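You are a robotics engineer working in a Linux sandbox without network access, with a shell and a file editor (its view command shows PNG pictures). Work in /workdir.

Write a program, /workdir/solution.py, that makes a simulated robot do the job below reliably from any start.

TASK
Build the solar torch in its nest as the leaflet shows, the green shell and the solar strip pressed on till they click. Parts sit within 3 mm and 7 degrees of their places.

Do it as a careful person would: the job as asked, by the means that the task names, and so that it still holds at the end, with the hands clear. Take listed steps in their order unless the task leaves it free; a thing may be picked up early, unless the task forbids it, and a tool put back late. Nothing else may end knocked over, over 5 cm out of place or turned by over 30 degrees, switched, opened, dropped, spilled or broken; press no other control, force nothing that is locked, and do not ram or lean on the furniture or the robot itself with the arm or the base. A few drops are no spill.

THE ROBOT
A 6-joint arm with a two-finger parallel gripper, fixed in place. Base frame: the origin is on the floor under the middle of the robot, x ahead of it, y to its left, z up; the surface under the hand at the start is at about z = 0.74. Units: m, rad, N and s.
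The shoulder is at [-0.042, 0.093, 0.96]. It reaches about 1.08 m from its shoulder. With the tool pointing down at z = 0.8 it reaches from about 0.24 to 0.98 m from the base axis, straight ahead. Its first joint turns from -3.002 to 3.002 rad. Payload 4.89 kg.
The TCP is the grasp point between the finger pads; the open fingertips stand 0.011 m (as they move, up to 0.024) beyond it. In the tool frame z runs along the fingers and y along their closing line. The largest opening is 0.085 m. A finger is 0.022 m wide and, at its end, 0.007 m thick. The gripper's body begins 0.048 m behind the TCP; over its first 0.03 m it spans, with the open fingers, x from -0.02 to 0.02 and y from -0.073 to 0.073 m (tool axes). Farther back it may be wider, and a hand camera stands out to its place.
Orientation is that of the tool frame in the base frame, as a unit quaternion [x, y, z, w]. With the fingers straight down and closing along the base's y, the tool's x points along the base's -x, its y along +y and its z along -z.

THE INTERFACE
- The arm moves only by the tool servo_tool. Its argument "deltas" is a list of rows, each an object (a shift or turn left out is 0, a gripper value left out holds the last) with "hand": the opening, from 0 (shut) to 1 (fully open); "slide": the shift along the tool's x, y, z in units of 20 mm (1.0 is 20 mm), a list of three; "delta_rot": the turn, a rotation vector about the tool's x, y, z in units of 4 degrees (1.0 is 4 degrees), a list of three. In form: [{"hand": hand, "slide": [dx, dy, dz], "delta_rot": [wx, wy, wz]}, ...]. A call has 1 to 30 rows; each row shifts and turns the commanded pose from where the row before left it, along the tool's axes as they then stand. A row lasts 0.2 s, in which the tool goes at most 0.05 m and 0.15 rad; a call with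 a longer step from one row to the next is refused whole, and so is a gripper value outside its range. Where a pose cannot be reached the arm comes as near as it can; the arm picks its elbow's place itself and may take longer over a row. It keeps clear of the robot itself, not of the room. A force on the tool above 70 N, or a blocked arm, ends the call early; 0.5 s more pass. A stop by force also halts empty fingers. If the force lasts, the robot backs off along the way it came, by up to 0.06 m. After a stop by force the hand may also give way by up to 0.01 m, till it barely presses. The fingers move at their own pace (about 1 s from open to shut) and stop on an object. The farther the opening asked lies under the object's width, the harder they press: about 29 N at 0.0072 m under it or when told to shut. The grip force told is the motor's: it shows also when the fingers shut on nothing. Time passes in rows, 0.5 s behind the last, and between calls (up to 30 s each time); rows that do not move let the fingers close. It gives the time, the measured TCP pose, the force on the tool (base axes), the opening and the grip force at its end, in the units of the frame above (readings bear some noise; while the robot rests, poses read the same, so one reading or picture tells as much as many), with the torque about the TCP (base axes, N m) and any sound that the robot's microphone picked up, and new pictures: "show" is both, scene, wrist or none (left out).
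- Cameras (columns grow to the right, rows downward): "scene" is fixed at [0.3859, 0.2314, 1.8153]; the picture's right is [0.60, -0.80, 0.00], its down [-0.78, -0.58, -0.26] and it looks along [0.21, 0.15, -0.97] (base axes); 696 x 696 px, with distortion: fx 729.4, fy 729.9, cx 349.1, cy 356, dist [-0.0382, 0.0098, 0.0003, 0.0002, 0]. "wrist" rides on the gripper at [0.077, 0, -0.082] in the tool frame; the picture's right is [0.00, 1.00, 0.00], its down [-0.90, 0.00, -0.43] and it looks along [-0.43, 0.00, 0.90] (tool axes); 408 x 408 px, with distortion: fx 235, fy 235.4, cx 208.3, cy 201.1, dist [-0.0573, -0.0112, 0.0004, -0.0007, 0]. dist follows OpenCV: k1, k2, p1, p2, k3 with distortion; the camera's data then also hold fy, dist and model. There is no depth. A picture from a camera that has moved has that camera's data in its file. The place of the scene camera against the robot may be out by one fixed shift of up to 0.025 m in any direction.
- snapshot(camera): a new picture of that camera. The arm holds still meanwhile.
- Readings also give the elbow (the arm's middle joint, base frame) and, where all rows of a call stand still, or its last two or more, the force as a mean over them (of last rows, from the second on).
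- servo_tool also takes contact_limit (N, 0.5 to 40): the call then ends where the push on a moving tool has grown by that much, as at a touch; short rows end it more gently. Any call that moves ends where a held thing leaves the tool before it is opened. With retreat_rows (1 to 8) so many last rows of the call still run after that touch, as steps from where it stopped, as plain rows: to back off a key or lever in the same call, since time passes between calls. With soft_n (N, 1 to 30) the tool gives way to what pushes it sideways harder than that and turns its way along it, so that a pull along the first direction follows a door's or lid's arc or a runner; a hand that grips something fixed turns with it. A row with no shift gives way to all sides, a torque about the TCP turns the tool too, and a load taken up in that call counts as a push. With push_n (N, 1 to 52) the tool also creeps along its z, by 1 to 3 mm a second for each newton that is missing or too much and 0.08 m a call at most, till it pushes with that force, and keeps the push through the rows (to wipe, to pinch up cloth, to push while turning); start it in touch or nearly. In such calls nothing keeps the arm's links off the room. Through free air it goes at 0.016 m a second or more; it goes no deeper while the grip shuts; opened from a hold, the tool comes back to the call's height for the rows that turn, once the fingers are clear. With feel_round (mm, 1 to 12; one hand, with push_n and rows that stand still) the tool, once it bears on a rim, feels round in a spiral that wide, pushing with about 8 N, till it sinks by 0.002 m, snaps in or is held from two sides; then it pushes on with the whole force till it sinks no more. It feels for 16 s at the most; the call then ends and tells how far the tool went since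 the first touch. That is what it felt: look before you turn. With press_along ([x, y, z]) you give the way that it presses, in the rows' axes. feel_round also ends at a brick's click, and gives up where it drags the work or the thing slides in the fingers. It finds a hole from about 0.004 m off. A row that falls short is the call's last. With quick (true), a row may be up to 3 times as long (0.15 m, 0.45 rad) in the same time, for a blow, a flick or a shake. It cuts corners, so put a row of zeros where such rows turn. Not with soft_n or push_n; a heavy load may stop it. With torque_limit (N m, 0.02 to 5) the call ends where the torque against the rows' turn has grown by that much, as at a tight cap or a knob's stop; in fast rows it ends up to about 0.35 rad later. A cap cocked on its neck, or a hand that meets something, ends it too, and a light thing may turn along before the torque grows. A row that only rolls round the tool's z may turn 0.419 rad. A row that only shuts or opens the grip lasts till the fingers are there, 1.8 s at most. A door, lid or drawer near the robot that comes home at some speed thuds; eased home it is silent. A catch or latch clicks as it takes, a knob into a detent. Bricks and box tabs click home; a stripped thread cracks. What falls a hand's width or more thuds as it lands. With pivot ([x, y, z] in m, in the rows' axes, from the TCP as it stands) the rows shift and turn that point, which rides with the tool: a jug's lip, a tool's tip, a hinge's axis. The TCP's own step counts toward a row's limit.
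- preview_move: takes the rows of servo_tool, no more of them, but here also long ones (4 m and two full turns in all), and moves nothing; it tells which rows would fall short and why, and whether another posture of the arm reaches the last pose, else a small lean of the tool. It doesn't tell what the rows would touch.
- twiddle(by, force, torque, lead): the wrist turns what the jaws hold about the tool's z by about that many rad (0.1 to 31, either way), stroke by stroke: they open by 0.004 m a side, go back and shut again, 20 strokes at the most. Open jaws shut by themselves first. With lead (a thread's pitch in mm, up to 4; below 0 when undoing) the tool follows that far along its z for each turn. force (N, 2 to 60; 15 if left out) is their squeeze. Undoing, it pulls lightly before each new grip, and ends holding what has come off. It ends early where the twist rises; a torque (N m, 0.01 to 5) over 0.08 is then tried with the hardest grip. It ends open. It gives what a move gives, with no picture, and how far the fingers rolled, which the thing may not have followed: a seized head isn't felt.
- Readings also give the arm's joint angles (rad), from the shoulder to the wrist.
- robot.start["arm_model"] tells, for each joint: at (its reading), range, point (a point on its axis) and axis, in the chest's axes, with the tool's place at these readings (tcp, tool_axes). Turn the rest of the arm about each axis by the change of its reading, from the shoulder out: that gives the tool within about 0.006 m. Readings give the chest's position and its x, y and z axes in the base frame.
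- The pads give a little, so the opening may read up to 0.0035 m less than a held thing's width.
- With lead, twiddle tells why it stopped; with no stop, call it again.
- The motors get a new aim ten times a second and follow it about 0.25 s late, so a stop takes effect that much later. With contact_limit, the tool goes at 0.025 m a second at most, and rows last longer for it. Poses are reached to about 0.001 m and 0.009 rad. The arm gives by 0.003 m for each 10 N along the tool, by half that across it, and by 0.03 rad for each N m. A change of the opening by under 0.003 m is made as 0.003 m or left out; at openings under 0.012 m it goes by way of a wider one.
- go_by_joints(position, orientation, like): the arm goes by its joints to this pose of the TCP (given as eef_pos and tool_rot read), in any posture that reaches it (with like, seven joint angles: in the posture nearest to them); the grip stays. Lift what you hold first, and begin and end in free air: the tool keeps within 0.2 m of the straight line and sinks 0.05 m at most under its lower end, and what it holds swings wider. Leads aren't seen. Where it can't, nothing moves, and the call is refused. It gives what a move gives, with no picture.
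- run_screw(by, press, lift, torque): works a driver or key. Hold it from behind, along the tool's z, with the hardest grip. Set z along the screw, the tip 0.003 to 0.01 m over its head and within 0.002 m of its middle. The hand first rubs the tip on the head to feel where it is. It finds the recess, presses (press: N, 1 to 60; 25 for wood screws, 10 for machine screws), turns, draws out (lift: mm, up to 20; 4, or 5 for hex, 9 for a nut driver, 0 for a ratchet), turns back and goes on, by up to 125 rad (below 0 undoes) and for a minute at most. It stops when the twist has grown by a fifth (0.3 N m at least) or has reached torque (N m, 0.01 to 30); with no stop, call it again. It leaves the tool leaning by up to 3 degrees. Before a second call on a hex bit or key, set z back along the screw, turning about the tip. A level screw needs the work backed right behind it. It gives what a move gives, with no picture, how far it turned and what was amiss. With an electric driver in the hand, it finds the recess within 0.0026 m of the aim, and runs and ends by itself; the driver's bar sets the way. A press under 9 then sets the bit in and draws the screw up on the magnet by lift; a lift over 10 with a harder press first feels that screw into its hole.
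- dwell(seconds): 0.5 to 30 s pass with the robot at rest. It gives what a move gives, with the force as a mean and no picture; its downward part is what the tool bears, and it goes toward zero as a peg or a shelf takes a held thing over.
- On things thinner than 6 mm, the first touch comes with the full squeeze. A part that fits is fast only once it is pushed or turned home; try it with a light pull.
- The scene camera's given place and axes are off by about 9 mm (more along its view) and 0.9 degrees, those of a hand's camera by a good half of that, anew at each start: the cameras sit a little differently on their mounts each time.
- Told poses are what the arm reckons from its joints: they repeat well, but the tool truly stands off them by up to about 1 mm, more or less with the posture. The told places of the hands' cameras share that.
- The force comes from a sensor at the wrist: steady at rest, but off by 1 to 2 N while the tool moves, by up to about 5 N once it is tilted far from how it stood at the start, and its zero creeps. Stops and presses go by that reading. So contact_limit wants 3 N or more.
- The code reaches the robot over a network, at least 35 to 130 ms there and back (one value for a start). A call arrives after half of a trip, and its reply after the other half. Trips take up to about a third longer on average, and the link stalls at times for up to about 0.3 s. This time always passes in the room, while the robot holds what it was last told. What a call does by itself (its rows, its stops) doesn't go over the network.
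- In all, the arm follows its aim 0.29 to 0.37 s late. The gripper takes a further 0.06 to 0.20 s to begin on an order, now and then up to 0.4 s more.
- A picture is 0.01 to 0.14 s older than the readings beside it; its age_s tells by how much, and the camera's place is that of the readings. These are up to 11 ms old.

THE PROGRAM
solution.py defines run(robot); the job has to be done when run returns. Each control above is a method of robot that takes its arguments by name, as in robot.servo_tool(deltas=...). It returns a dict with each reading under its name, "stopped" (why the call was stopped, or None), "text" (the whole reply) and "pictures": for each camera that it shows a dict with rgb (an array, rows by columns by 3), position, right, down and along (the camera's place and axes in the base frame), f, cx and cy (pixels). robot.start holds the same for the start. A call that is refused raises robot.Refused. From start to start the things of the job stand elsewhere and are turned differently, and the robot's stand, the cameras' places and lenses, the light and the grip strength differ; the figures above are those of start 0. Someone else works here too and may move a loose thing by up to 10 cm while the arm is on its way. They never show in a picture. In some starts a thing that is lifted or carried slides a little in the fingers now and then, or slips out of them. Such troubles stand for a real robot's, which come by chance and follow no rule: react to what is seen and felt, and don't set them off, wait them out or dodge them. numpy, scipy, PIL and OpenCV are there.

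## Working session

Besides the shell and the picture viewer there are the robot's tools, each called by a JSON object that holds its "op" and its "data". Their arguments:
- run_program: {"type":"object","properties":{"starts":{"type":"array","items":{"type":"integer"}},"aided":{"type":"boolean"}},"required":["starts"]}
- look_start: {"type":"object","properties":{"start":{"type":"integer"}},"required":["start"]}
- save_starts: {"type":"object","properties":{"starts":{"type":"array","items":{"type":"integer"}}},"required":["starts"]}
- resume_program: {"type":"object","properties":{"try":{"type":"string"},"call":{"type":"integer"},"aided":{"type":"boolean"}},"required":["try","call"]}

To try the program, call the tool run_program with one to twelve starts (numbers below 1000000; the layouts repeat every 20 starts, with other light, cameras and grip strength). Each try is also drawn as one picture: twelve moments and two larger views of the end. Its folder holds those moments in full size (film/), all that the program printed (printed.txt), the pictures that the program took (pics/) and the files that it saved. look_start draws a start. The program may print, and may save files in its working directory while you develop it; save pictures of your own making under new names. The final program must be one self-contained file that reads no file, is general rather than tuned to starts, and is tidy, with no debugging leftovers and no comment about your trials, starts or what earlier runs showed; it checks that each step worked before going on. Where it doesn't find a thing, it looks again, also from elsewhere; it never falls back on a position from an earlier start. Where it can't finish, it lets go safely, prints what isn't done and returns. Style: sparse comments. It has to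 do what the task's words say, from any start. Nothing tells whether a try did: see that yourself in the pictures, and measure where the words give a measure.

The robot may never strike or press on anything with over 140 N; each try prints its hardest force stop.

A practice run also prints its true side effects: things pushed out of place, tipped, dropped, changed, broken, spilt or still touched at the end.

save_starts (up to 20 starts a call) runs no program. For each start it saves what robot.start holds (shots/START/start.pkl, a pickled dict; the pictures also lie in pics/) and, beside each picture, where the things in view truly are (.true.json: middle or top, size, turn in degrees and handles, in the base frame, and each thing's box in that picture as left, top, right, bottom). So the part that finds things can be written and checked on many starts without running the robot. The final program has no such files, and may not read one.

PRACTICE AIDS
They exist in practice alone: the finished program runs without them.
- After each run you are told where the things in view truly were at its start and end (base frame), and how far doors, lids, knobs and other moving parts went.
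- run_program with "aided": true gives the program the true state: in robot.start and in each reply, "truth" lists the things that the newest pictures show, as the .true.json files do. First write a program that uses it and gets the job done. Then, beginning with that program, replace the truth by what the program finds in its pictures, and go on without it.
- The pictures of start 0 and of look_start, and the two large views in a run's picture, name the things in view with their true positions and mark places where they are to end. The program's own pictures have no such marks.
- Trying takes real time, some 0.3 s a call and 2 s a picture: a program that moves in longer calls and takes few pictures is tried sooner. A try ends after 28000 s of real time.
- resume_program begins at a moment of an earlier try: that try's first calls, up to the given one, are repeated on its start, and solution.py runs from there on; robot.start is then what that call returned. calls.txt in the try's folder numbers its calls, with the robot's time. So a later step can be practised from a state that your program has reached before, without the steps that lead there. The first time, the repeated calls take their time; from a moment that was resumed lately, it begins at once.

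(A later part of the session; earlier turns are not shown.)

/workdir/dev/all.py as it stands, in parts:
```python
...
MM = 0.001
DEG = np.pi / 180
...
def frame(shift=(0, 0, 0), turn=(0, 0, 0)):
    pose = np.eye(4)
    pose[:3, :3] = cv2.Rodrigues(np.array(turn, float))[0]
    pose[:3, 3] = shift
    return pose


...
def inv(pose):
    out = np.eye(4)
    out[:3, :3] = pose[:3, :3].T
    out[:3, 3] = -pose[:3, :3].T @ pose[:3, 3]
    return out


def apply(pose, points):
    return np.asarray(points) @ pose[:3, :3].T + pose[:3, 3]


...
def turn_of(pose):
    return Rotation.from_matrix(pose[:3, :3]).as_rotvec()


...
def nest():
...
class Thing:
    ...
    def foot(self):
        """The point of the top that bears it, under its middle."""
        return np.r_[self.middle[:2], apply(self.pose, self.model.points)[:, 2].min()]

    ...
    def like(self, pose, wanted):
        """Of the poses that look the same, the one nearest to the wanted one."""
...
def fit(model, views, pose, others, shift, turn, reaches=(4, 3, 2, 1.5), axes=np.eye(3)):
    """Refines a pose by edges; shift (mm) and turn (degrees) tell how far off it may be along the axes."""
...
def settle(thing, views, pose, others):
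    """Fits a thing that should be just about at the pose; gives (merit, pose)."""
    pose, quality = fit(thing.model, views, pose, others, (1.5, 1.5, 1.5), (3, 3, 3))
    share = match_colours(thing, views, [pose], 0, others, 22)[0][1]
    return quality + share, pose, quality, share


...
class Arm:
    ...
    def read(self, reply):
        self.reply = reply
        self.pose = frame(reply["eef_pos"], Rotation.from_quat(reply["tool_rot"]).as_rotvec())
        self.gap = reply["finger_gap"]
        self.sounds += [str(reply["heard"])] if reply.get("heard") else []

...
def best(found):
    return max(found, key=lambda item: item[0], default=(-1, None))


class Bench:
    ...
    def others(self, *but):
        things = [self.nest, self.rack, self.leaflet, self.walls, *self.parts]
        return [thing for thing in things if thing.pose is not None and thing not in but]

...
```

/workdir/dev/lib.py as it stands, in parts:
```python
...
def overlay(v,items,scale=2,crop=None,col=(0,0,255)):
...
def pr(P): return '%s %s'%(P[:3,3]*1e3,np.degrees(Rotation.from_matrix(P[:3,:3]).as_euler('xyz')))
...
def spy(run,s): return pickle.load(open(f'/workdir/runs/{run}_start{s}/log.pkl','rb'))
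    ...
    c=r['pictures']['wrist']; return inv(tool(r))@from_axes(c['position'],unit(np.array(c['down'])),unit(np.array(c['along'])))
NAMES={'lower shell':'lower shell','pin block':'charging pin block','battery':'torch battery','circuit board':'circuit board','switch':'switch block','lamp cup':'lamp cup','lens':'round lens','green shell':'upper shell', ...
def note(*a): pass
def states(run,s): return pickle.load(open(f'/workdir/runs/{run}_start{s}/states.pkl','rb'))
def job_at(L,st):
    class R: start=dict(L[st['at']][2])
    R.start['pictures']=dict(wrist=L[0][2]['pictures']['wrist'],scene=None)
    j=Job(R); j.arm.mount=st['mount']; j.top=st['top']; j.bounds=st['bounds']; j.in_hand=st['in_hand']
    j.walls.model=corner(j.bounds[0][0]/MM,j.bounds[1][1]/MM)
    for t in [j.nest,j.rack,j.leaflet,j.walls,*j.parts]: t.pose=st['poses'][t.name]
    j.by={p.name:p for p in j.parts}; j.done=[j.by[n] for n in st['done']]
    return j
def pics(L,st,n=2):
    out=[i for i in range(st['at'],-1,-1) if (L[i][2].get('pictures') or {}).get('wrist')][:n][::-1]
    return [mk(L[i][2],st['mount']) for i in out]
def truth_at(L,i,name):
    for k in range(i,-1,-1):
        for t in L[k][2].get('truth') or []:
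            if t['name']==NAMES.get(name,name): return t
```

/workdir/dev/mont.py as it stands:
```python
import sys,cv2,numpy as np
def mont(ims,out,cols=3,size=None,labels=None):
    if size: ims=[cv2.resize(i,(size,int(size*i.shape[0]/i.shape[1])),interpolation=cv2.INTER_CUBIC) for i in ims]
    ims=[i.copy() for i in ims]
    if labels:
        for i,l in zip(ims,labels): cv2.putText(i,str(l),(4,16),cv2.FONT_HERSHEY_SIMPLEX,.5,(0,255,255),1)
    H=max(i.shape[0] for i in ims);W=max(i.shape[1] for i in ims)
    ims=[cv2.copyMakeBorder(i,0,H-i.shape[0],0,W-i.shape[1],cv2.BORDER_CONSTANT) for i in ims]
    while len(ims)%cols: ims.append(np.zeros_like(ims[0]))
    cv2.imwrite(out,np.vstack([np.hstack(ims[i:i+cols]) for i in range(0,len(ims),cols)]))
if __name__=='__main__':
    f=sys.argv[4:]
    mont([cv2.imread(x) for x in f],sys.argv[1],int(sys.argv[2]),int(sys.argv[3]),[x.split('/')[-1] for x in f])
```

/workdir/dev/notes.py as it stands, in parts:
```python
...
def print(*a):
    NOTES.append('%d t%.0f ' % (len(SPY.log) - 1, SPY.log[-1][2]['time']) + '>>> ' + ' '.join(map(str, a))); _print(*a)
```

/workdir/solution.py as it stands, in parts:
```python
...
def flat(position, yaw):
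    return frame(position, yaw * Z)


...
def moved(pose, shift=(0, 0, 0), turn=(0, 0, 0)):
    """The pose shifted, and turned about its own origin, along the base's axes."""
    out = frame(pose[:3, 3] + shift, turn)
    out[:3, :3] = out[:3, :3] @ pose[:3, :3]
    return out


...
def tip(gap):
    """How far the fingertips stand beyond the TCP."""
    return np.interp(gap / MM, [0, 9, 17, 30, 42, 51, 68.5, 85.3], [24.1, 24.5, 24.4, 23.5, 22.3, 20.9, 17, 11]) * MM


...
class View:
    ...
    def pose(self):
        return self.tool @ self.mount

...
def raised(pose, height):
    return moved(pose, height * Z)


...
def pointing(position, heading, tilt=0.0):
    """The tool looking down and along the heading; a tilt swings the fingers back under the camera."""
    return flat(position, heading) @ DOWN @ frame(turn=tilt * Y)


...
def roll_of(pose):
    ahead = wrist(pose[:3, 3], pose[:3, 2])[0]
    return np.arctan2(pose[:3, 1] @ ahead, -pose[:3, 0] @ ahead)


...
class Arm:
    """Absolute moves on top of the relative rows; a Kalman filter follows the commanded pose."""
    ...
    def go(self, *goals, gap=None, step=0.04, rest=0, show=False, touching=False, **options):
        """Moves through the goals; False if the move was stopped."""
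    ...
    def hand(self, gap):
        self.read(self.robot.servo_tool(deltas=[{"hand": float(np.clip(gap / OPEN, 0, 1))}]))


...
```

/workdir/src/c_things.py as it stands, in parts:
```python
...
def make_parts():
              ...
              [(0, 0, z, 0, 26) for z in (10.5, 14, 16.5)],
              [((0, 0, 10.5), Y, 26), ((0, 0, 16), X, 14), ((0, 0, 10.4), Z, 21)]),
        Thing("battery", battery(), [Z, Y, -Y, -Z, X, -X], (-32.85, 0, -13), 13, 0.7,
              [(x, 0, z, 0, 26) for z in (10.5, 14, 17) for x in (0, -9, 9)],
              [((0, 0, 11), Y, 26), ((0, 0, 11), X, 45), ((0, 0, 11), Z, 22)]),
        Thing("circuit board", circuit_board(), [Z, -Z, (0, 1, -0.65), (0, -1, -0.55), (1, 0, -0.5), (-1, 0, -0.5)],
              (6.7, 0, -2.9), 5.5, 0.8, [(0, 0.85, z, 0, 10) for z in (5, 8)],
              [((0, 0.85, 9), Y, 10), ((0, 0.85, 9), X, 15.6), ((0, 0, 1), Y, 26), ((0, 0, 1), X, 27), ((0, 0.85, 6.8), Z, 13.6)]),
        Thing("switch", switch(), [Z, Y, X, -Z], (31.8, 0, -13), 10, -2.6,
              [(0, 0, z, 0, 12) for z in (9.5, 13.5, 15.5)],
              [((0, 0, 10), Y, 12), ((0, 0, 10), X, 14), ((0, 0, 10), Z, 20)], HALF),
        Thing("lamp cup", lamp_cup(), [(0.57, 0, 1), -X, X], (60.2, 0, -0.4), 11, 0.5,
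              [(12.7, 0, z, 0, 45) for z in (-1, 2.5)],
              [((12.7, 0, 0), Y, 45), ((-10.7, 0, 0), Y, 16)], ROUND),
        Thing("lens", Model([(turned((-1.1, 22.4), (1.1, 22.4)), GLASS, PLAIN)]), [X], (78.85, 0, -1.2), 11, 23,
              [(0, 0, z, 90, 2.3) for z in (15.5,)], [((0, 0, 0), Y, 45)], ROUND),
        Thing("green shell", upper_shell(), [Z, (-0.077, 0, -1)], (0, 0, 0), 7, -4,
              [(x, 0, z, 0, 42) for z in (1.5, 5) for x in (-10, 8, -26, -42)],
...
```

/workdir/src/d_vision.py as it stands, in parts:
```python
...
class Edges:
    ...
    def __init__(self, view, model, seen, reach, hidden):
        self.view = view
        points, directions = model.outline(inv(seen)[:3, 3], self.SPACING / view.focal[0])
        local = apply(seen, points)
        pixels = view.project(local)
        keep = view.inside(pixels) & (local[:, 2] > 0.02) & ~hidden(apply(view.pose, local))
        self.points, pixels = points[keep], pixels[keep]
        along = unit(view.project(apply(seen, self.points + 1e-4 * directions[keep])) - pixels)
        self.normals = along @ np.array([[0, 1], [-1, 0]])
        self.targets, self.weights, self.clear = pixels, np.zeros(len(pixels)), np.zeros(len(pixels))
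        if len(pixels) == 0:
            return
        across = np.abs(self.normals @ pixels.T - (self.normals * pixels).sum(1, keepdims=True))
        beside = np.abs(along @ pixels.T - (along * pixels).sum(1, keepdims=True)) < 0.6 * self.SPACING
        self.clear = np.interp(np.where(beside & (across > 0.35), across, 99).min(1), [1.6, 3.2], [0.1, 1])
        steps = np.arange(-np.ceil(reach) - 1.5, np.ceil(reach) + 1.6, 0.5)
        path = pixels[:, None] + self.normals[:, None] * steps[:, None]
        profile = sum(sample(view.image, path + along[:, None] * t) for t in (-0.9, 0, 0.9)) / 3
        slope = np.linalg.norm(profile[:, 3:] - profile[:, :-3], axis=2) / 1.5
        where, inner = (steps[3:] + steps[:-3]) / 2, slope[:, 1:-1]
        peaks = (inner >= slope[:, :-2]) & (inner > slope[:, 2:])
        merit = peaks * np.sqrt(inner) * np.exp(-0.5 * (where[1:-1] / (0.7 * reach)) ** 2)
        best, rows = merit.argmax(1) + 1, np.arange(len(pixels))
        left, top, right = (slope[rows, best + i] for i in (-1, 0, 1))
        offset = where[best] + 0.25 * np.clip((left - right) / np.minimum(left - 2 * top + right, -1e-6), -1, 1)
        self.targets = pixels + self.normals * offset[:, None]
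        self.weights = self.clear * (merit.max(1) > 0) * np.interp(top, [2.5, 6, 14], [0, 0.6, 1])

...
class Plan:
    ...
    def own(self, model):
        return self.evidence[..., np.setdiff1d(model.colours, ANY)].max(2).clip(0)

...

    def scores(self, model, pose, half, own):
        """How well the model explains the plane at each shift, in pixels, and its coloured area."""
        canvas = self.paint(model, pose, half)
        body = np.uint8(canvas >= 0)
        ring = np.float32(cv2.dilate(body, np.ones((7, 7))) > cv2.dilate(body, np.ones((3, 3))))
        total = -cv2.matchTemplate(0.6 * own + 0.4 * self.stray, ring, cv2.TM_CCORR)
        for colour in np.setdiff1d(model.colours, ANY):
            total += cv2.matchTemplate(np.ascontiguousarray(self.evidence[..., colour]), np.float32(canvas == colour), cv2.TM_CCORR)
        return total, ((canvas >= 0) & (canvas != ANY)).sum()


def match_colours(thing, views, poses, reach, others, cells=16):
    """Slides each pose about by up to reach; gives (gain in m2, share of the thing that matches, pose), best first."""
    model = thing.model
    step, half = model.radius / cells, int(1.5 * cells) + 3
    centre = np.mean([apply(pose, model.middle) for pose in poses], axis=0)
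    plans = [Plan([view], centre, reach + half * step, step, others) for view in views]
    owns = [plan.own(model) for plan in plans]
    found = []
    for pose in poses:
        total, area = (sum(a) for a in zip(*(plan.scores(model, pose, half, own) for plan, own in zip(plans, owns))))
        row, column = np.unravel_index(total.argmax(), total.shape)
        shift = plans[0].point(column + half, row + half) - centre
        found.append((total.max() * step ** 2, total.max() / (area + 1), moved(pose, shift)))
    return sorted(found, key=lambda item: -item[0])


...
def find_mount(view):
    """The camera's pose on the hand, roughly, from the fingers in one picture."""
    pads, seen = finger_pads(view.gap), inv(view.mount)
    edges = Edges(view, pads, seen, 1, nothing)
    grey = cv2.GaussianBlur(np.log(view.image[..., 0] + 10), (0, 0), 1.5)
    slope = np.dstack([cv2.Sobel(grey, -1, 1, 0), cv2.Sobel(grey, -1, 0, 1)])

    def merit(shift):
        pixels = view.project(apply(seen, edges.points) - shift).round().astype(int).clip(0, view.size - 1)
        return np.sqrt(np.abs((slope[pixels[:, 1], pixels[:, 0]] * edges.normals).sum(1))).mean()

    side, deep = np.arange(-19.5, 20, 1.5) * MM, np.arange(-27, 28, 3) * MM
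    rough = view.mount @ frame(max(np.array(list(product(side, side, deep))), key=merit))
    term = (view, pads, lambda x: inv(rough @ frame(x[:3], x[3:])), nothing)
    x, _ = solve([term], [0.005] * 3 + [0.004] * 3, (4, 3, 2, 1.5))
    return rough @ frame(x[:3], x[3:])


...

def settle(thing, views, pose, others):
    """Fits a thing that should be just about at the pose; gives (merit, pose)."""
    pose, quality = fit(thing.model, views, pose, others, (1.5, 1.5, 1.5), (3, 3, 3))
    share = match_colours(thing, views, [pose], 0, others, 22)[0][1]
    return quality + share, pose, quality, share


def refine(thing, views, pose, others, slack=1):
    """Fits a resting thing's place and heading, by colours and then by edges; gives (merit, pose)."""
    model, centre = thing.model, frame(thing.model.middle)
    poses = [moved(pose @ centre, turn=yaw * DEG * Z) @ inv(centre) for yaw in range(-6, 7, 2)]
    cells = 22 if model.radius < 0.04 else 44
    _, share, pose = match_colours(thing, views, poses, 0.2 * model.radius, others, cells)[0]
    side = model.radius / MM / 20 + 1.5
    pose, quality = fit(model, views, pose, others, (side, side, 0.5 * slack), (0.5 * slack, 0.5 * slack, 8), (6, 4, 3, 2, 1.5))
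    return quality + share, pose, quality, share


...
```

```bash
cd /workdir; cat > dev/t_seat.py <<'E'
from lib import *
def shell(j,views):
    seat=j.seat(j.lower); others=j.others(j.lower)
    f=[fit(j.lower.model,views,seat@frame((0,y*MM,0),roll*DEG*X),others,(.5,.5,.3),(2,.1,.3),(3,2,1.5,1.5),axes=seat[:3,:3])[::-1] for y,roll in product((-.8,.8),(-2.5,2.5))]
    return f
for s in (0,1,3,4):
    L=spy('011',s)
    for st in states('011',s):
        if st['tag']!='inspect' or not st['done']: continue
        j=job_at(L,st); p=j.by[st['part']]
        if p.pose is None or np.linalg.norm(p.middle-j.nest.middle)>.1 or p.foot[2]<j.top+.01 or p in (j.green,j.strip): continue
        vs=pics(L,st); f=shell(j,vs); q,j.lower.pose=best(f); o=inv(j.seat(j.lower))@j.lower.pose
        print(s,st['at'],p.name[:6],np.array([a[0] for a in f]),'y %.1f roll %.1f'%(o[1,3]/MM,turn_of(o)[0]/DEG),'true',truth_at(L,st['at'],'lower shell')['tilt'],end=' | ')
        for k in j.parts[1:7]:
            if k in j.done or k is p: k.pose=j.seat(k)
        for k in j.parts[1:7]:
            if k is p or (j.parts.index(k)==j.parts.index(p)+1):
                m,P,q,sh=settle(k,vs,j.seat(k),j.others(k)); o=inv(j.seat(k))@k.like(P,j.seat(k))
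                print('%s q%.2f s%.2f'%('IN' if k is p else 'next',q,sh),(apply(o,k.model.middle)-k.model.middle)/MM if k is p else '',np.round(turn_of(o)/DEG) if k is p else '',end=' ')
        print()
E
python3 dev/t_seat.py
```

```text
0 43 pin bl [0.49 0.79 0.79 0.79] y 0.6 roll 1.0 true 1 | IN q0.84 s0.08 [ 0.04 -0.12  1.6 ] [-0. -0. -0.] next q0.41 s-0.94   
0 59 batter [0.81 0.81 0.47 0.47] y -0.8 roll 0.5 true 1 | IN q0.62 s0.31 [-1.23 -0.26  1.95] [2. 2. 0.] next q0.35 s-0.92   
0 72 batter [0.79 0.79 0.79 0.79] y 0.2 roll -2.6 true 3 | IN q0.56 s0.23 [ 0.14 -0.18  0.72] [ 1. -1. -1.] next q0.34 s-0.91   
0 97 circui [0.84 0.84 0.48 0.48] y -1.0 roll 2.8 true 3 | IN q0.68 s0.16 [0.2  0.31 0.82] [-1. -1. -1.] next q0.45 s-1.00   
0 131 switch [0.77 0.79 0.48 0.44] y -1.0 roll 2.7 true 3 | IN q0.62 s-0.22 [-0.19 -0.01  0.55] [0. 1. 0.] next q0.36 s-0.72   
1 42 pin bl [0.45 0.82 0.82 0.82] y 0.0 roll 2.6 true 3 | IN q0.81 s0.13 [-0.41 -0.74  1.03] [ 0.  0. -0.] next q0.27 s-0.93   
1 68 batter [0.6  0.59 0.83 0.83] y 1.7 roll -2.9 true 3 | IN q0.63 s0.28 [-0.65 -0.2   0.97] [ 3. -1.  0.] next q0.36 s-0.90   
1 81 batter [0.57 0.61 0.8  0.8 ] y 1.1 roll -3.1 true 3 | IN q0.64 s0.24 [0.7  0.19 0.75] [ 1. -1. -0.] next q0.32 s-0.91   
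1 96 circui [0.83 0.83 0.51 0.53] y -0.7 roll 2.5 true 3 | IN q0.71 s0.15 [ 0.   -0.    0.37] [-0.  0.  0.] next q0.36 s-1.00   
1 109 circui [0.84 0.84 0.51 0.54] y -0.8 roll 2.3 true 3 | IN q0.73 s0.16 [0.08 0.24 0.31] [-0.  0.  0.] next q0.35 s-1.00   
1 134 circui [0.76 0.64 0.76 0.75] y 0.4 roll -3.1 true 3 | IN q0.69 s0.15 [-0.09  0.01  0.46] [-0.  0.  1.] next q0.54 s-1.01   
1 149 switch [0.77 0.76 0.77 0.71] y -0.6 roll 0.8 true 1 | IN q0.62 s-0.23 [-0.22  0.55  0.16] [ 0.  1. -0.] next q0.39 s-0.70   
3 41 pin bl [0.49 0.45 0.76 0.76] y 1.0 roll 0.7 true 1 | IN q0.79 s0.14 [ 0.12 -0.1   0.96] [ 1. -1. -0.] next q0.40 s-0.94   
3 56 batter [0.53 0.53 0.76 0.75] y 1.0 roll 0.1 true 1 | IN q0.62 s0.32 [0.09 0.1  0.79] [ 0. -2. -0.] next q0.31 s-0.90   
3 71 circui [0.54 0.53 0.76 0.77] y 1.3 roll 0.1 true 0 | IN q0.61 s0.16 [ 0.27 -0.15  0.41] [ 0. -0.  0.] next q0.34 s-1.00   
3 86 switch [0.5  0.5  0.71 0.72] y 1.2 roll -0.5 true 0 | IN q0.64 s-0.28 [-0.48  0.4   0.28] [1. 2. 2.] next q0.29 s-0.70   
4 42 pin bl [0.81 0.81 0.45 0.53] y -1.0 roll 1.2 true 1 | IN q0.82 s0.10 [ 0.26 -0.41  1.47] [-0.  1. -0.] next q0.43 s-0.95   
4 55 pin bl [0.82 0.82 0.53 0.43] y -0.9 roll 0.9 true 1 | IN q0.80 s0.11 [-0.54 -0.    1.36] [-1.  0.  0.] next q0.42 s-0.95   
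4 71 batter [0.8  0.8  0.49 0.52] y -0.8 roll 0.8 true 1 | IN q0.64 s0.32 [0.13 0.44 0.98] [ 1. -1. -0.] next q0.32 s-0.91   
4 86 circui [0.83 0.83 0.47 0.51] y -0.9 roll 2.5 true 3 | IN q0.74 s0.18 [0.14 0.37 0.73] [-1. -0.  0.] next q0.35 s-1.00   
4 111 switch [0.82 0.83 0.42 0.5 ] y -0.8 roll 2.4 true 3 | IN q0.65 s-0.17 [-0.62  0.43 -0.04] [1. 2. 0.] next q0.35 s-0.71   
4 126 lamp c [0.77 0.78 0.37 0.48] y -0.7 roll 2.1 true 3 | IN q0.74 s0.23 [-0.3  -0.24  0.32] [-0.  1.  1.] next q0.35 s-0.19   
4 141 lens [0.78 0.79 0.77 0.74] y -0.6 roll 2.6 true 3 | IN q0.40 s0.18 [-0.77  0.05  1.96] [-0. -1. -0.] 
```

```bash
cd /workdir; cat > dev/t_a.py <<'E'
from lib import *
L=spy('011',4); S={s['at']:s for s in states('011',4)}; ims=[]
for at,c,r in ((126,(.07,0,.04),62),(141,(.07,0,.04),62),(164,(-.01,0,.055),82),(179,(-.01,0,.055),82)):
    j=job_at(L,S[at])
    for v in pics(L,S[at]): ims.append(overlay(v,[],3,(apply(j.nest.pose,c),r)))
mont(ims,'/tmp/a.png',4,330)
last=None
for i,(n,k,r) in enumerate(L):
    for t in r.get('truth') or []:
        if t['name']=='solar strip' and i>170:
            c=(tuple(t['centre']),t['yaw'],t['tilt'])
            if c!=last: print(i,c)
            last=c
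    if r.get('heard'): print(i,r['heard'])
print([ (i,t['centre'],t['yaw'],t['tilt']) for i in (141,156,164,179) for t in L[i][2]['truth'] if 'shell' in t['name']])
E
python3 dev/t_a.py
```

```text
160 snap
171 ((0.917, -0.002, 0.784), -46.0, 0)
172 ((0.695, 0.273, 0.817), -45.0, 4)
173 ((0.695, 0.273, 0.807), -45.0, 4)
174 ((0.696, 0.274, 0.802), -45.0, 4)
175 ((0.699, 0.277, 0.8), -45.0, 3)
183 ((0.697, 0.274, 0.798), -45.0, 1)
183 snap
185 ((0.696, 0.274, 0.798), -45.0, 3)
[(141, [0.705, 0.267, 0.767], -45.0, 3), (141, [0.541, 0.531, 0.754], -61.0, 0), (156, [0.705, 0.267, 0.767], -45.0, 3), (156, [0.704, 0.266, 0.795], -45.0, 3), (164, [0.705, 0.267, 0.767], -45.0, 3), (164, [0.704, 0.266, 0.794], -45.0, 3), (179, [0.706, 0.267, 0.767], -45.0, 3), (179, [0.707, 0.268, 0.794], -45.0, 3)]
```

View /tmp/a.png

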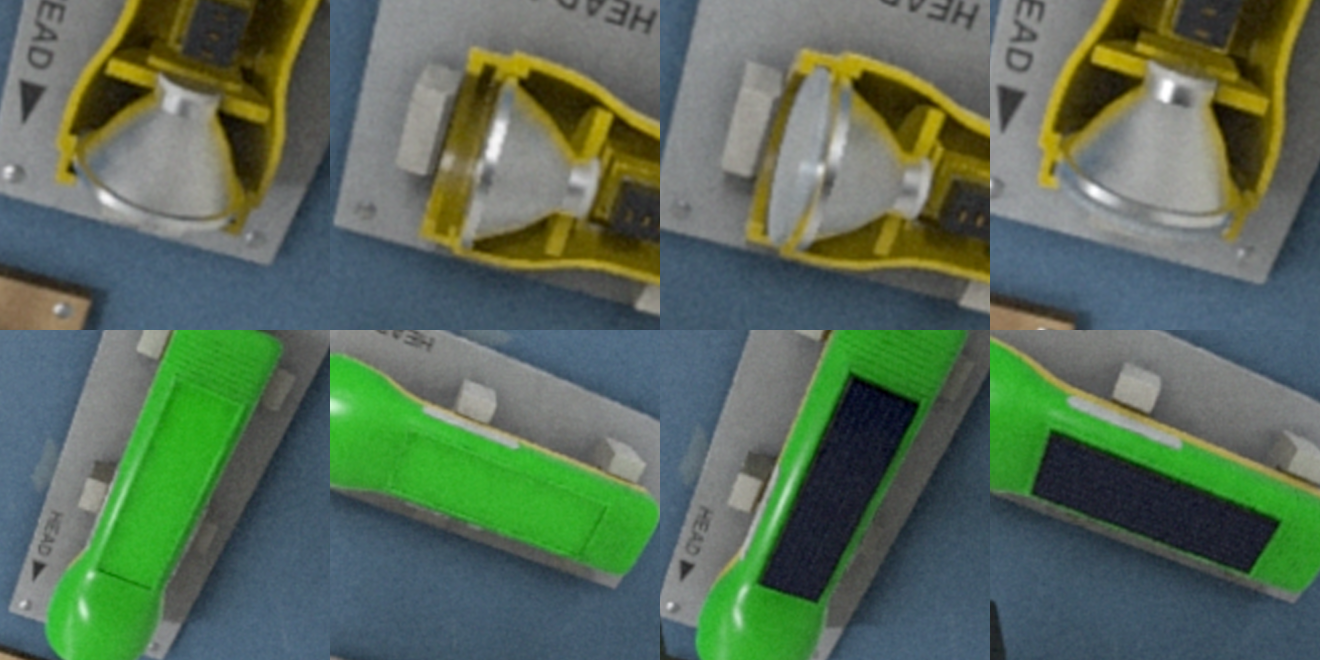

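```bash
cd /workdir; python3 - <<'E'
def sub(p,*pairs):
    s=open(p).read()
    for a,b in pairs:
        assert s.count(a)==1,(p,a,s.count(a)); s=s.replace(a,b)
    open(p,'w').write(s)
open('dev/sub.py','w').write('''def sub(p,*pairs):
    p='/workdir/'+p; s=open(p).read()
    for a,b in pairs:
        assert s.count(a)==1,(p,a,s.count(a)); s=s.replace(a,b)
    open(p,'w').write(s)
''')
sub('src/c_things.py',
("""(31.8, 0, -13), 10, -2.6,
              [(0, 0, z, 0, 12) for z in (9.5, 13.5, 15.5)],""","""(31.8, 0, -13), 10, 0.7,
              [(0, 0, z, 0, 12) for z in (13, 15.5)],"""))
sub('src/d_vision.py',
("""    def scores(self, model, pose, half, own):
        \"\"\"How well the model explains the plane at each shift, in pixels, and its coloured area.\"\"\"""",
"""    def scores(self, model, pose, half, odd):
        \"\"\"How well the model explains the plane at each shift, less what is odd round it; and its area.\"\"\""""),
("-cv2.matchTemplate(0.6 * own + 0.4 * self.stray, ring","-cv2.matchTemplate(odd, ring"),
("def match_colours(thing, views, poses, reach, others, cells=16):","def match_colours(thing, views, poses, reach, others, cells=16, alone=True):"),
("    owns = [plan.own(model) for plan in plans]\n","    odds = [(0.6 * plan.own(model) + 0.4 * plan.stray) * alone for plan in plans]\n"),
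("plan.scores(model, pose, half, own) for plan, own in zip(plans, owns)","plan.scores(model, pose, half, odd) for plan, odd in zip(plans, odds)"),
("""def settle(thing, views, pose, others):""","""def merit(quality, share):
    \"\"\"Edges count only as far as the colours bear them out.\"\"\"
    return quality * np.interp(share, [0, 0.15], [0.3, 1]) + share


def settle(thing, views, pose, others):"""),
("""others, 22)[0][1]
    return quality + share, pose""","""others, 22, False)[0][1]
    return merit(quality, share), pose"""),
("""(6, 4, 3, 2, 1.5))
    return quality + share, pose""","""(6, 4, 3, 2, 1.5))
    return merit(quality, share), pose"""),
("    def merit(shift):","    def contrast(shift):"),("key=merit))","key=contrast))"),
("""        merit = peaks *""","""        worth = peaks *"""),("best, rows = merit.argmax(1)","best, rows = worth.argmax(1)"),("(merit.max(1) > 0)","(worth.max(1) > 0)"),
)
E
sed -i 's/if p.pose is None or np.linalg.norm(p.middle-j.nest.middle)>.1 or p.foot\[2\]<j.top+.01 or p in (j.green,j.strip): continue/if p.pose is None or np.linalg.norm(p.middle-j.nest.middle)>.1 or p.foot[2]<j.top+.01 or p in (j.green,j.strip) or s!=4: continue/' dev/t_seat.py; python3 dev/t_seat.py | cut -d'|' -f2
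cat > dev/t_b.py <<'E'
from lib import *
L=spy('011',4); S={s['at']:s for s in states('011',4)}
for at in (126,141):
    j=job_at(L,S[at]); vs=pics(L,S[at]); k=j.lens
    for v in ([vs[0]],[vs[1]],vs):
        m,P,q,sh=settle(k,v,j.seat(k),j.others(k)); o=inv(j.seat(k))@k.like(P,j.seat(k)); print(at,'%.2f %.2f'%(q,sh),pr(o))
for at in (156,164,179):
    j=job_at(L,S[at]); vs=pics(L,S[at]); seat=j.seat(j.lower)
    if at==179: j.strip.pose=seat@frame(np.array(j.strip.seat)*MM)
    for y,roll in product((-.8,.8),(-2.5,2.5)):
        P,q=fit(j.green.model,vs,seat@frame((0,y*MM,0),roll*DEG*X),j.others(j.green,j.lower),(.5,.5,.7),(2,.3,.3),(3,2,1.5,1.5),axes=seat[:3,:3]); print(at,y,roll,'%.2f'%q,pr(inv(seat)@P))
E
python3 dev/t_b.py
```

```text
 IN q0.82 s0.11 [ 0.26 -0.41  1.47] [-0.  1. -0.] next q0.43 s-0.94   
 IN q0.80 s0.13 [-0.54 -0.    1.36] [-1.  0.  0.] next q0.42 s-0.94   
 IN q0.64 s0.34 [0.13 0.44 0.98] [ 1. -1. -0.] next q0.32 s-0.91   
 IN q0.74 s0.19 [0.14 0.37 0.73] [-1. -0.  0.] next q0.35 s-1.00   
 IN q0.65 s-0.17 [-0.62  0.43 -0.04] [1. 2. 0.] next q0.35 s-0.70   
 IN q0.74 s0.27 [-0.3  -0.24  0.32] [-0.  1.  1.] next q0.35 s-0.16   
 IN q0.40 s0.23 [-0.77  0.05  1.96] [-0. -1. -0.] 
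126 0.30 -0.02 [ 0.04 -0.05 -0.09] [-0.    0.23 -0.08]
126 0.35 -0.99 [0.09 0.02 0.08] [-0.   -0.89  0.23]
126 0.34 -0.15 [0.15 0.09 0.38] [-0.   -0.9   0.02]
141 0.36 0.55 [-0.91 -0.14  0.14] [ 0.   -1.3  -0.34]
141 0.38 0.07 [-0.17  0.74 -0.08] [-0.01  0.36 -2.59]
141 0.35 0.21 [-0.44  0.51  0.39] [-0.01  0.35 -3.07]
156 -0.8 -2.5 0.63 [-0.03 -1.    0.66] [-4.08 -0.05 -0.09]
156 -0.8 2.5 0.61 [-0.03 -0.66  0.82] [ 2.8  -0.06  0.06]
156 0.8 -2.5 0.63 [-0.03 -0.98  0.57] [-4.47 -0.08 -0.08]
156 0.8 2.5 0.62 [-0.03 -0.88  0.61] [-3.26 -0.07 -0.06]
164 -0.8 -2.5 0.64 [ 0.02 -1.15 -0.15] [-3.89  0.11 -0.11]
164 -0.8 2.5 0.60 [-0.01 -0.74  0.41] [3.74 0.01 0.09]
164 0.8 -2.5 0.60 [-0.01 -0.95  0.04] [-3.84 -0.04  0.04]
164 0.8 2.5 0.60 [-0.02 -0.88  0.15] [-2.03  0.1  -0.06]
179 -0.8 -2.5 0.42 [-0.12  0.16  0.21] [-0.27  0.03 -0.02]
179 -0.8 2.5 0.40 [-0.1   0.04  0.15] [ 6.4  -0.06  0.12]
179 0.8 -2.5 0.67 [-0.04  1.06  0.4 ] [-3.5   0.06  0.1 ]
179 0.8 2.5 0.43 [-0.15  0.67  0.49] [1.13 0.04 0.28]
```

```bash
cd /workdir; cat > dev/t_a.py <<'E'
from lib import *
L=spy('011',4); S={s['at']:s for s in states('011',4)}; ims=[]
j=job_at(L,S[164]); seat=j.seat(j.lower); P=seat@frame((0,-.8*MM,0),3*DEG*X)
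def boost(im):
    g=im.astype(np.float32); m=cv2.GaussianBlur(g,(0,0),14); return np.clip(m+(cv2.GaussianBlur(g,(0,0),1.5)-m)*3,0,255).astype(np.uint8)
for v in pics(L,S[164]):
    c=(apply(P,(-.012,0,.017)),68)
    ims.append(boost(overlay(v,[],4,c))); ims.append(overlay(v,[(j.green.model,P)],4,c))
mont(ims,'/tmp/a.png',2)
E
python3 dev/t_a.py
```

```text
(no output)
```

View /tmp/a.png

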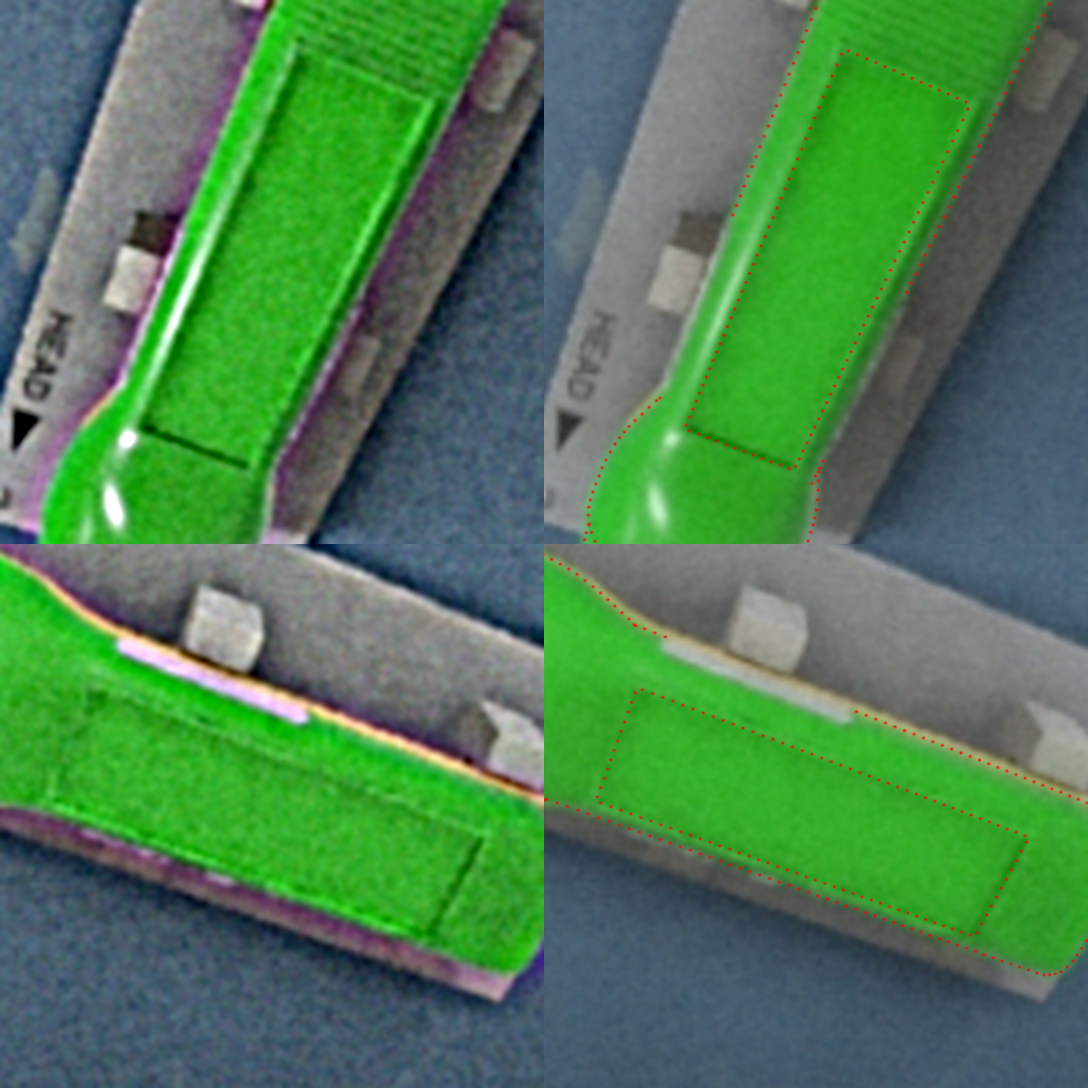

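```bash
cd /workdir; cat > dev/x5.py <<'E'


def run(robot):
    arm = Arm.__new__(Arm); arm.robot, arm.sounds = robot, []; arm.read(robot.start); arm.aim, arm.doubt = arm.pose, Arm.NOISE
    N = flat((0.706, 0.266, 0.74), -45 * DEG)
    def tr(tag):
        r = robot.snapshot(camera='scene'); r2 = robot.snapshot(camera='wrist')
        T = {t['name']: t for t in (r.get('truth') or []) + (r2.get('truth') or [])}
        print(tag, [(n[:5], (apply(inv(N), T[n]['centre']) / MM).round(1).tolist(), T[n]['yaw'], T[n]['tilt']) for n in ('upper shell', 'solar strip') if n in T], arm.sounds)
    arm.go(moved(arm.aim, N[:3, :3] @ np.array([DX, DY, 0]) * MM))
    arm.go(raised(arm.aim, -5.4 * MM), step=0.004, contact_limit=5); tr('down')
    arm.hand(0.034); arm.go(raised(arm.aim, 0.02), step=0.01); tr('released')
    tool = pointing(apply(N, (-0.0114, DY * MM, 0.0615)) + tip(0) * Z, -45 * DEG)
    if abs(roll_of(tool) - roll_of(arm.aim)) > 1.5: tool = tool @ frame(turn=np.pi * Z)
    arm.go(raised(tool, 0.012), gap=0.0, rest=4)
    arm.go(raised(tool, -0.006), step=0.004, contact_limit=4)
    for f in (22, 30, 42):
        if not arm.sounds:
            arm.go(rest=7, push_n=f, touching=True); print(f, (inv(tool) @ arm.pose)[:3, 3] / MM, arm.sounds)
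    arm.aim = arm.pose; arm.go(raised(arm.aim, 0.03), gap=0.08, rest=4); tr('end')
E
(cat src/[a-e]_*.py; echo "DX, DY = 0, 2.3"; cat dev/x5.py) > solution.py
```

```text
(no output)
```

{"op": "resume_program", "data": {"try": "011_start4", "call": 173, "aided": true}}

```text
start 4: the program ran to its end; ended at 497 s after 14 calls; force stops 0; side effects: none; picture: runs/012_start4/film.png
truly, at the start (base frame, m): lower shell middle [0.419, 0.311, 0.75], turned -70.0 degrees; charging pin block middle [0.837, 0.241, 0.751], turned 138.0 degrees; torch battery middle [0.719, 0.371, 0.751], turned 109.0 degrees; circuit board middle [0.861, 0.166, 0.747], turned 73.0 degrees; switch block middle [0.604, 0.218, 0.75], turned -23.0 degrees; lamp cup middle [0.849, 0.067, 0.771], turned -135.0 degrees; round lens middle [0.805, 0.112, 0.771], turned -45.0 degrees; upper shell middle [0.541, 0.531, 0.754], turned -61.0 degrees; solar strip middle [0.918, -0.001, 0.76], turned -45.0 degrees
truly, at the end (base frame, m): lower shell middle [0.705, 0.267, 0.767], turned -45.0 degrees; upper shell middle [0.704, 0.266, 0.794], turned -45.0 degrees; solar strip middle [0.696, 0.274, 0.798], turned -45.0 degrees; leaflet middle [0.974, 0.385, 0.873], turned -42.0 degrees
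down [('upper', [-1.4, -1.4, 54.0], -45.0, 3), ('solar', [-12.7, 0.0, 62.0], -45.0, 4)] []
released [('upper', [-1.4, -1.4, 54.0], -45.0, 3), ('solar', [-12.7, -1.4, 60.0], -45.0, 3)] []
22 [0.19655121 2.50832611 2.7       ] ['snap']
end [('upper', [-1.4, -1.4, 54.0], -45.0, 2), ('solar', [-12.7, -1.4, 58.0], -45.0, 2)] ['snap']
```

```bash
cd /workdir; (cat src/[a-e]_*.py; echo "DX, DY = 1.8, -2.3"; cat dev/x5.py) > solution.py
```

```text
(no output)
```

{"op": "resume_program", "data": {"try": "011_start4", "call": 173, "aided": true}}

```text
start 4: the program ran to its end; ended at 501 s after 16 calls; force stops 0; side effects: none; picture: runs/013_start4/film.png
truly, at the start (base frame, m): lower shell middle [0.419, 0.311, 0.75], turned -70.0 degrees; charging pin block middle [0.837, 0.241, 0.751], turned 138.0 degrees; torch battery middle [0.719, 0.371, 0.751], turned 109.0 degrees; circuit board middle [0.861, 0.166, 0.747], turned 73.0 degrees; switch block middle [0.604, 0.218, 0.75], turned -23.0 degrees; lamp cup middle [0.849, 0.067, 0.771], turned -135.0 degrees; round lens middle [0.805, 0.112, 0.771], turned -45.0 degrees; upper shell middle [0.541, 0.531, 0.754], turned -61.0 degrees; solar strip middle [0.918, -0.001, 0.76], turned -45.0 degrees
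truly, at the end (base frame, m): lower shell middle [0.706, 0.267, 0.767], turned -45.0 degrees; upper shell middle [0.705, 0.266, 0.794], turned -45.0 degrees; solar strip middle [0.696, 0.27, 0.8], turned -45.0 degrees; leaflet middle [0.974, 0.385, 0.873], turned -42.0 degrees
down [('upper', [-1.4, -1.4, 54.0], -45.0, 3), ('solar', [-10.6, -4.9, 62.0], -45.0, 4)] []
released [('upper', [-1.4, -1.4, 54.0], -45.0, 3), ('solar', [-10.6, -4.9, 60.0], -45.0, 3)] []
22 [-0.29842354  1.80502525  0.5       ] []
30 [-0.7226876   2.79497475  0.9       ] []
42 [-1.00553032  3.07781746  1.1       ] []
end [('upper', [-0.7, -0.7, 54.0], -45.0, 3), ('solar', [-9.9, -4.2, 60.0], -45.0, 3)] []
```

```bash
cd /workdir; python3 - <<'E'
s=open('dev/x5.py').read()
s=s.replace("""    for f in (22, 30, 42):
        if not arm.sounds:
            arm.go(rest=7, push_n=f, touching=True); print(f, (inv(tool) @ arm.pose)[:3, 3] / MM, arm.sounds)
""","""    arm.go(rest=7, push_n=22, touching=True)
    for dx, dy in ((0, 2), (-2, 0), (0, 2), (-1, 2)):
        if not arm.sounds:
            arm.aim = raised(arm.aim, arm.pose[2, 3] - arm.aim[2, 3])
            arm.go(moved(arm.aim, N[:3, :3] @ np.array([dx, dy, 0]) * MM), step=0.0005, rest=3, push_n=24, touching=True); print((inv(N) @ arm.pose)[:3, 3] / MM, arm.reply['ft_force'], arm.reply['stopped']); tr('drag')
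""")
open('dev/x5.py','w').write(s)
E
(cat src/[a-e]_*.py; echo "DX, DY = 1.8, -2.3"; cat dev/x5.py) > solution.py
```

```text
(no output)
```

{"op": "resume_program", "data": {"try": "011_start4", "call": 173, "aided": true}}

```text
start 4: the program ran to its end; ended at 507 s after 26 calls; force stops 0; side effects: none; picture: runs/014_start4/film.png
truly, at the start (base frame, m): lower shell middle [0.419, 0.311, 0.75], turned -70.0 degrees; charging pin block middle [0.837, 0.241, 0.751], turned 138.0 degrees; torch battery middle [0.719, 0.371, 0.751], turned 109.0 degrees; circuit board middle [0.861, 0.166, 0.747], turned 73.0 degrees; switch block middle [0.604, 0.218, 0.75], turned -23.0 degrees; lamp cup middle [0.849, 0.067, 0.771], turned -135.0 degrees; round lens middle [0.805, 0.112, 0.771], turned -45.0 degrees; upper shell middle [0.541, 0.531, 0.754], turned -61.0 degrees; solar strip middle [0.918, -0.001, 0.76], turned -45.0 degrees
truly, at the end (base frame, m): lower shell middle [0.705, 0.267, 0.767], turned -45.0 degrees; upper shell middle [0.704, 0.266, 0.794], turned -45.0 degrees; solar strip middle [0.695, 0.271, 0.8], turned -45.0 degrees; leaflet middle [0.974, 0.385, 0.873], turned -42.0 degrees
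down [('upper', [-1.4, -1.4, 54.0], -45.0, 3), ('solar', [-10.6, -4.9, 62.0], -45.0, 4)] []
released [('upper', [-1.4, -1.4, 54.0], -45.0, 3), ('solar', [-10.6, -4.9, 60.0], -45.0, 3)] []
[-10.88944443   1.55563492  84.9       ] [-1.2, 1.0, 23.7] None
drag [('upper', [-0.7, 2.1, 54.0], -45.0, 2), ('solar', [-10.6, -0.7, 60.0], -45.0, 5)] []
[-11.17228714   1.13137085  84.9       ] [1.0, -1.8, 24.9] None
drag [('upper', [-1.4, 1.4, 54.0], -45.0, 1), ('solar', [-10.6, -2.1, 60.0], -45.0, 5)] []
[-11.45512986   2.54558441  84.8       ] [-1.0, -2.8, 23.7] None
drag [('upper', [-1.4, 2.8, 54.0], -45.0, 3), ('solar', [-10.6, -0.7, 60.0], -45.0, 7)] []
[-11.87939392   3.11126984  84.8       ] [-1.8, -8.9, 23.9] None
drag [('upper', [-1.4, 2.8, 54.0], -45.0, 3), ('solar', [-11.3, 0.0, 60.0], -45.0, 8)] []
end [('upper', [-1.4, -1.4, 54.0], -45.0, 3), ('solar', [-11.3, -4.2, 60.0], -45.0, 3)] []
```

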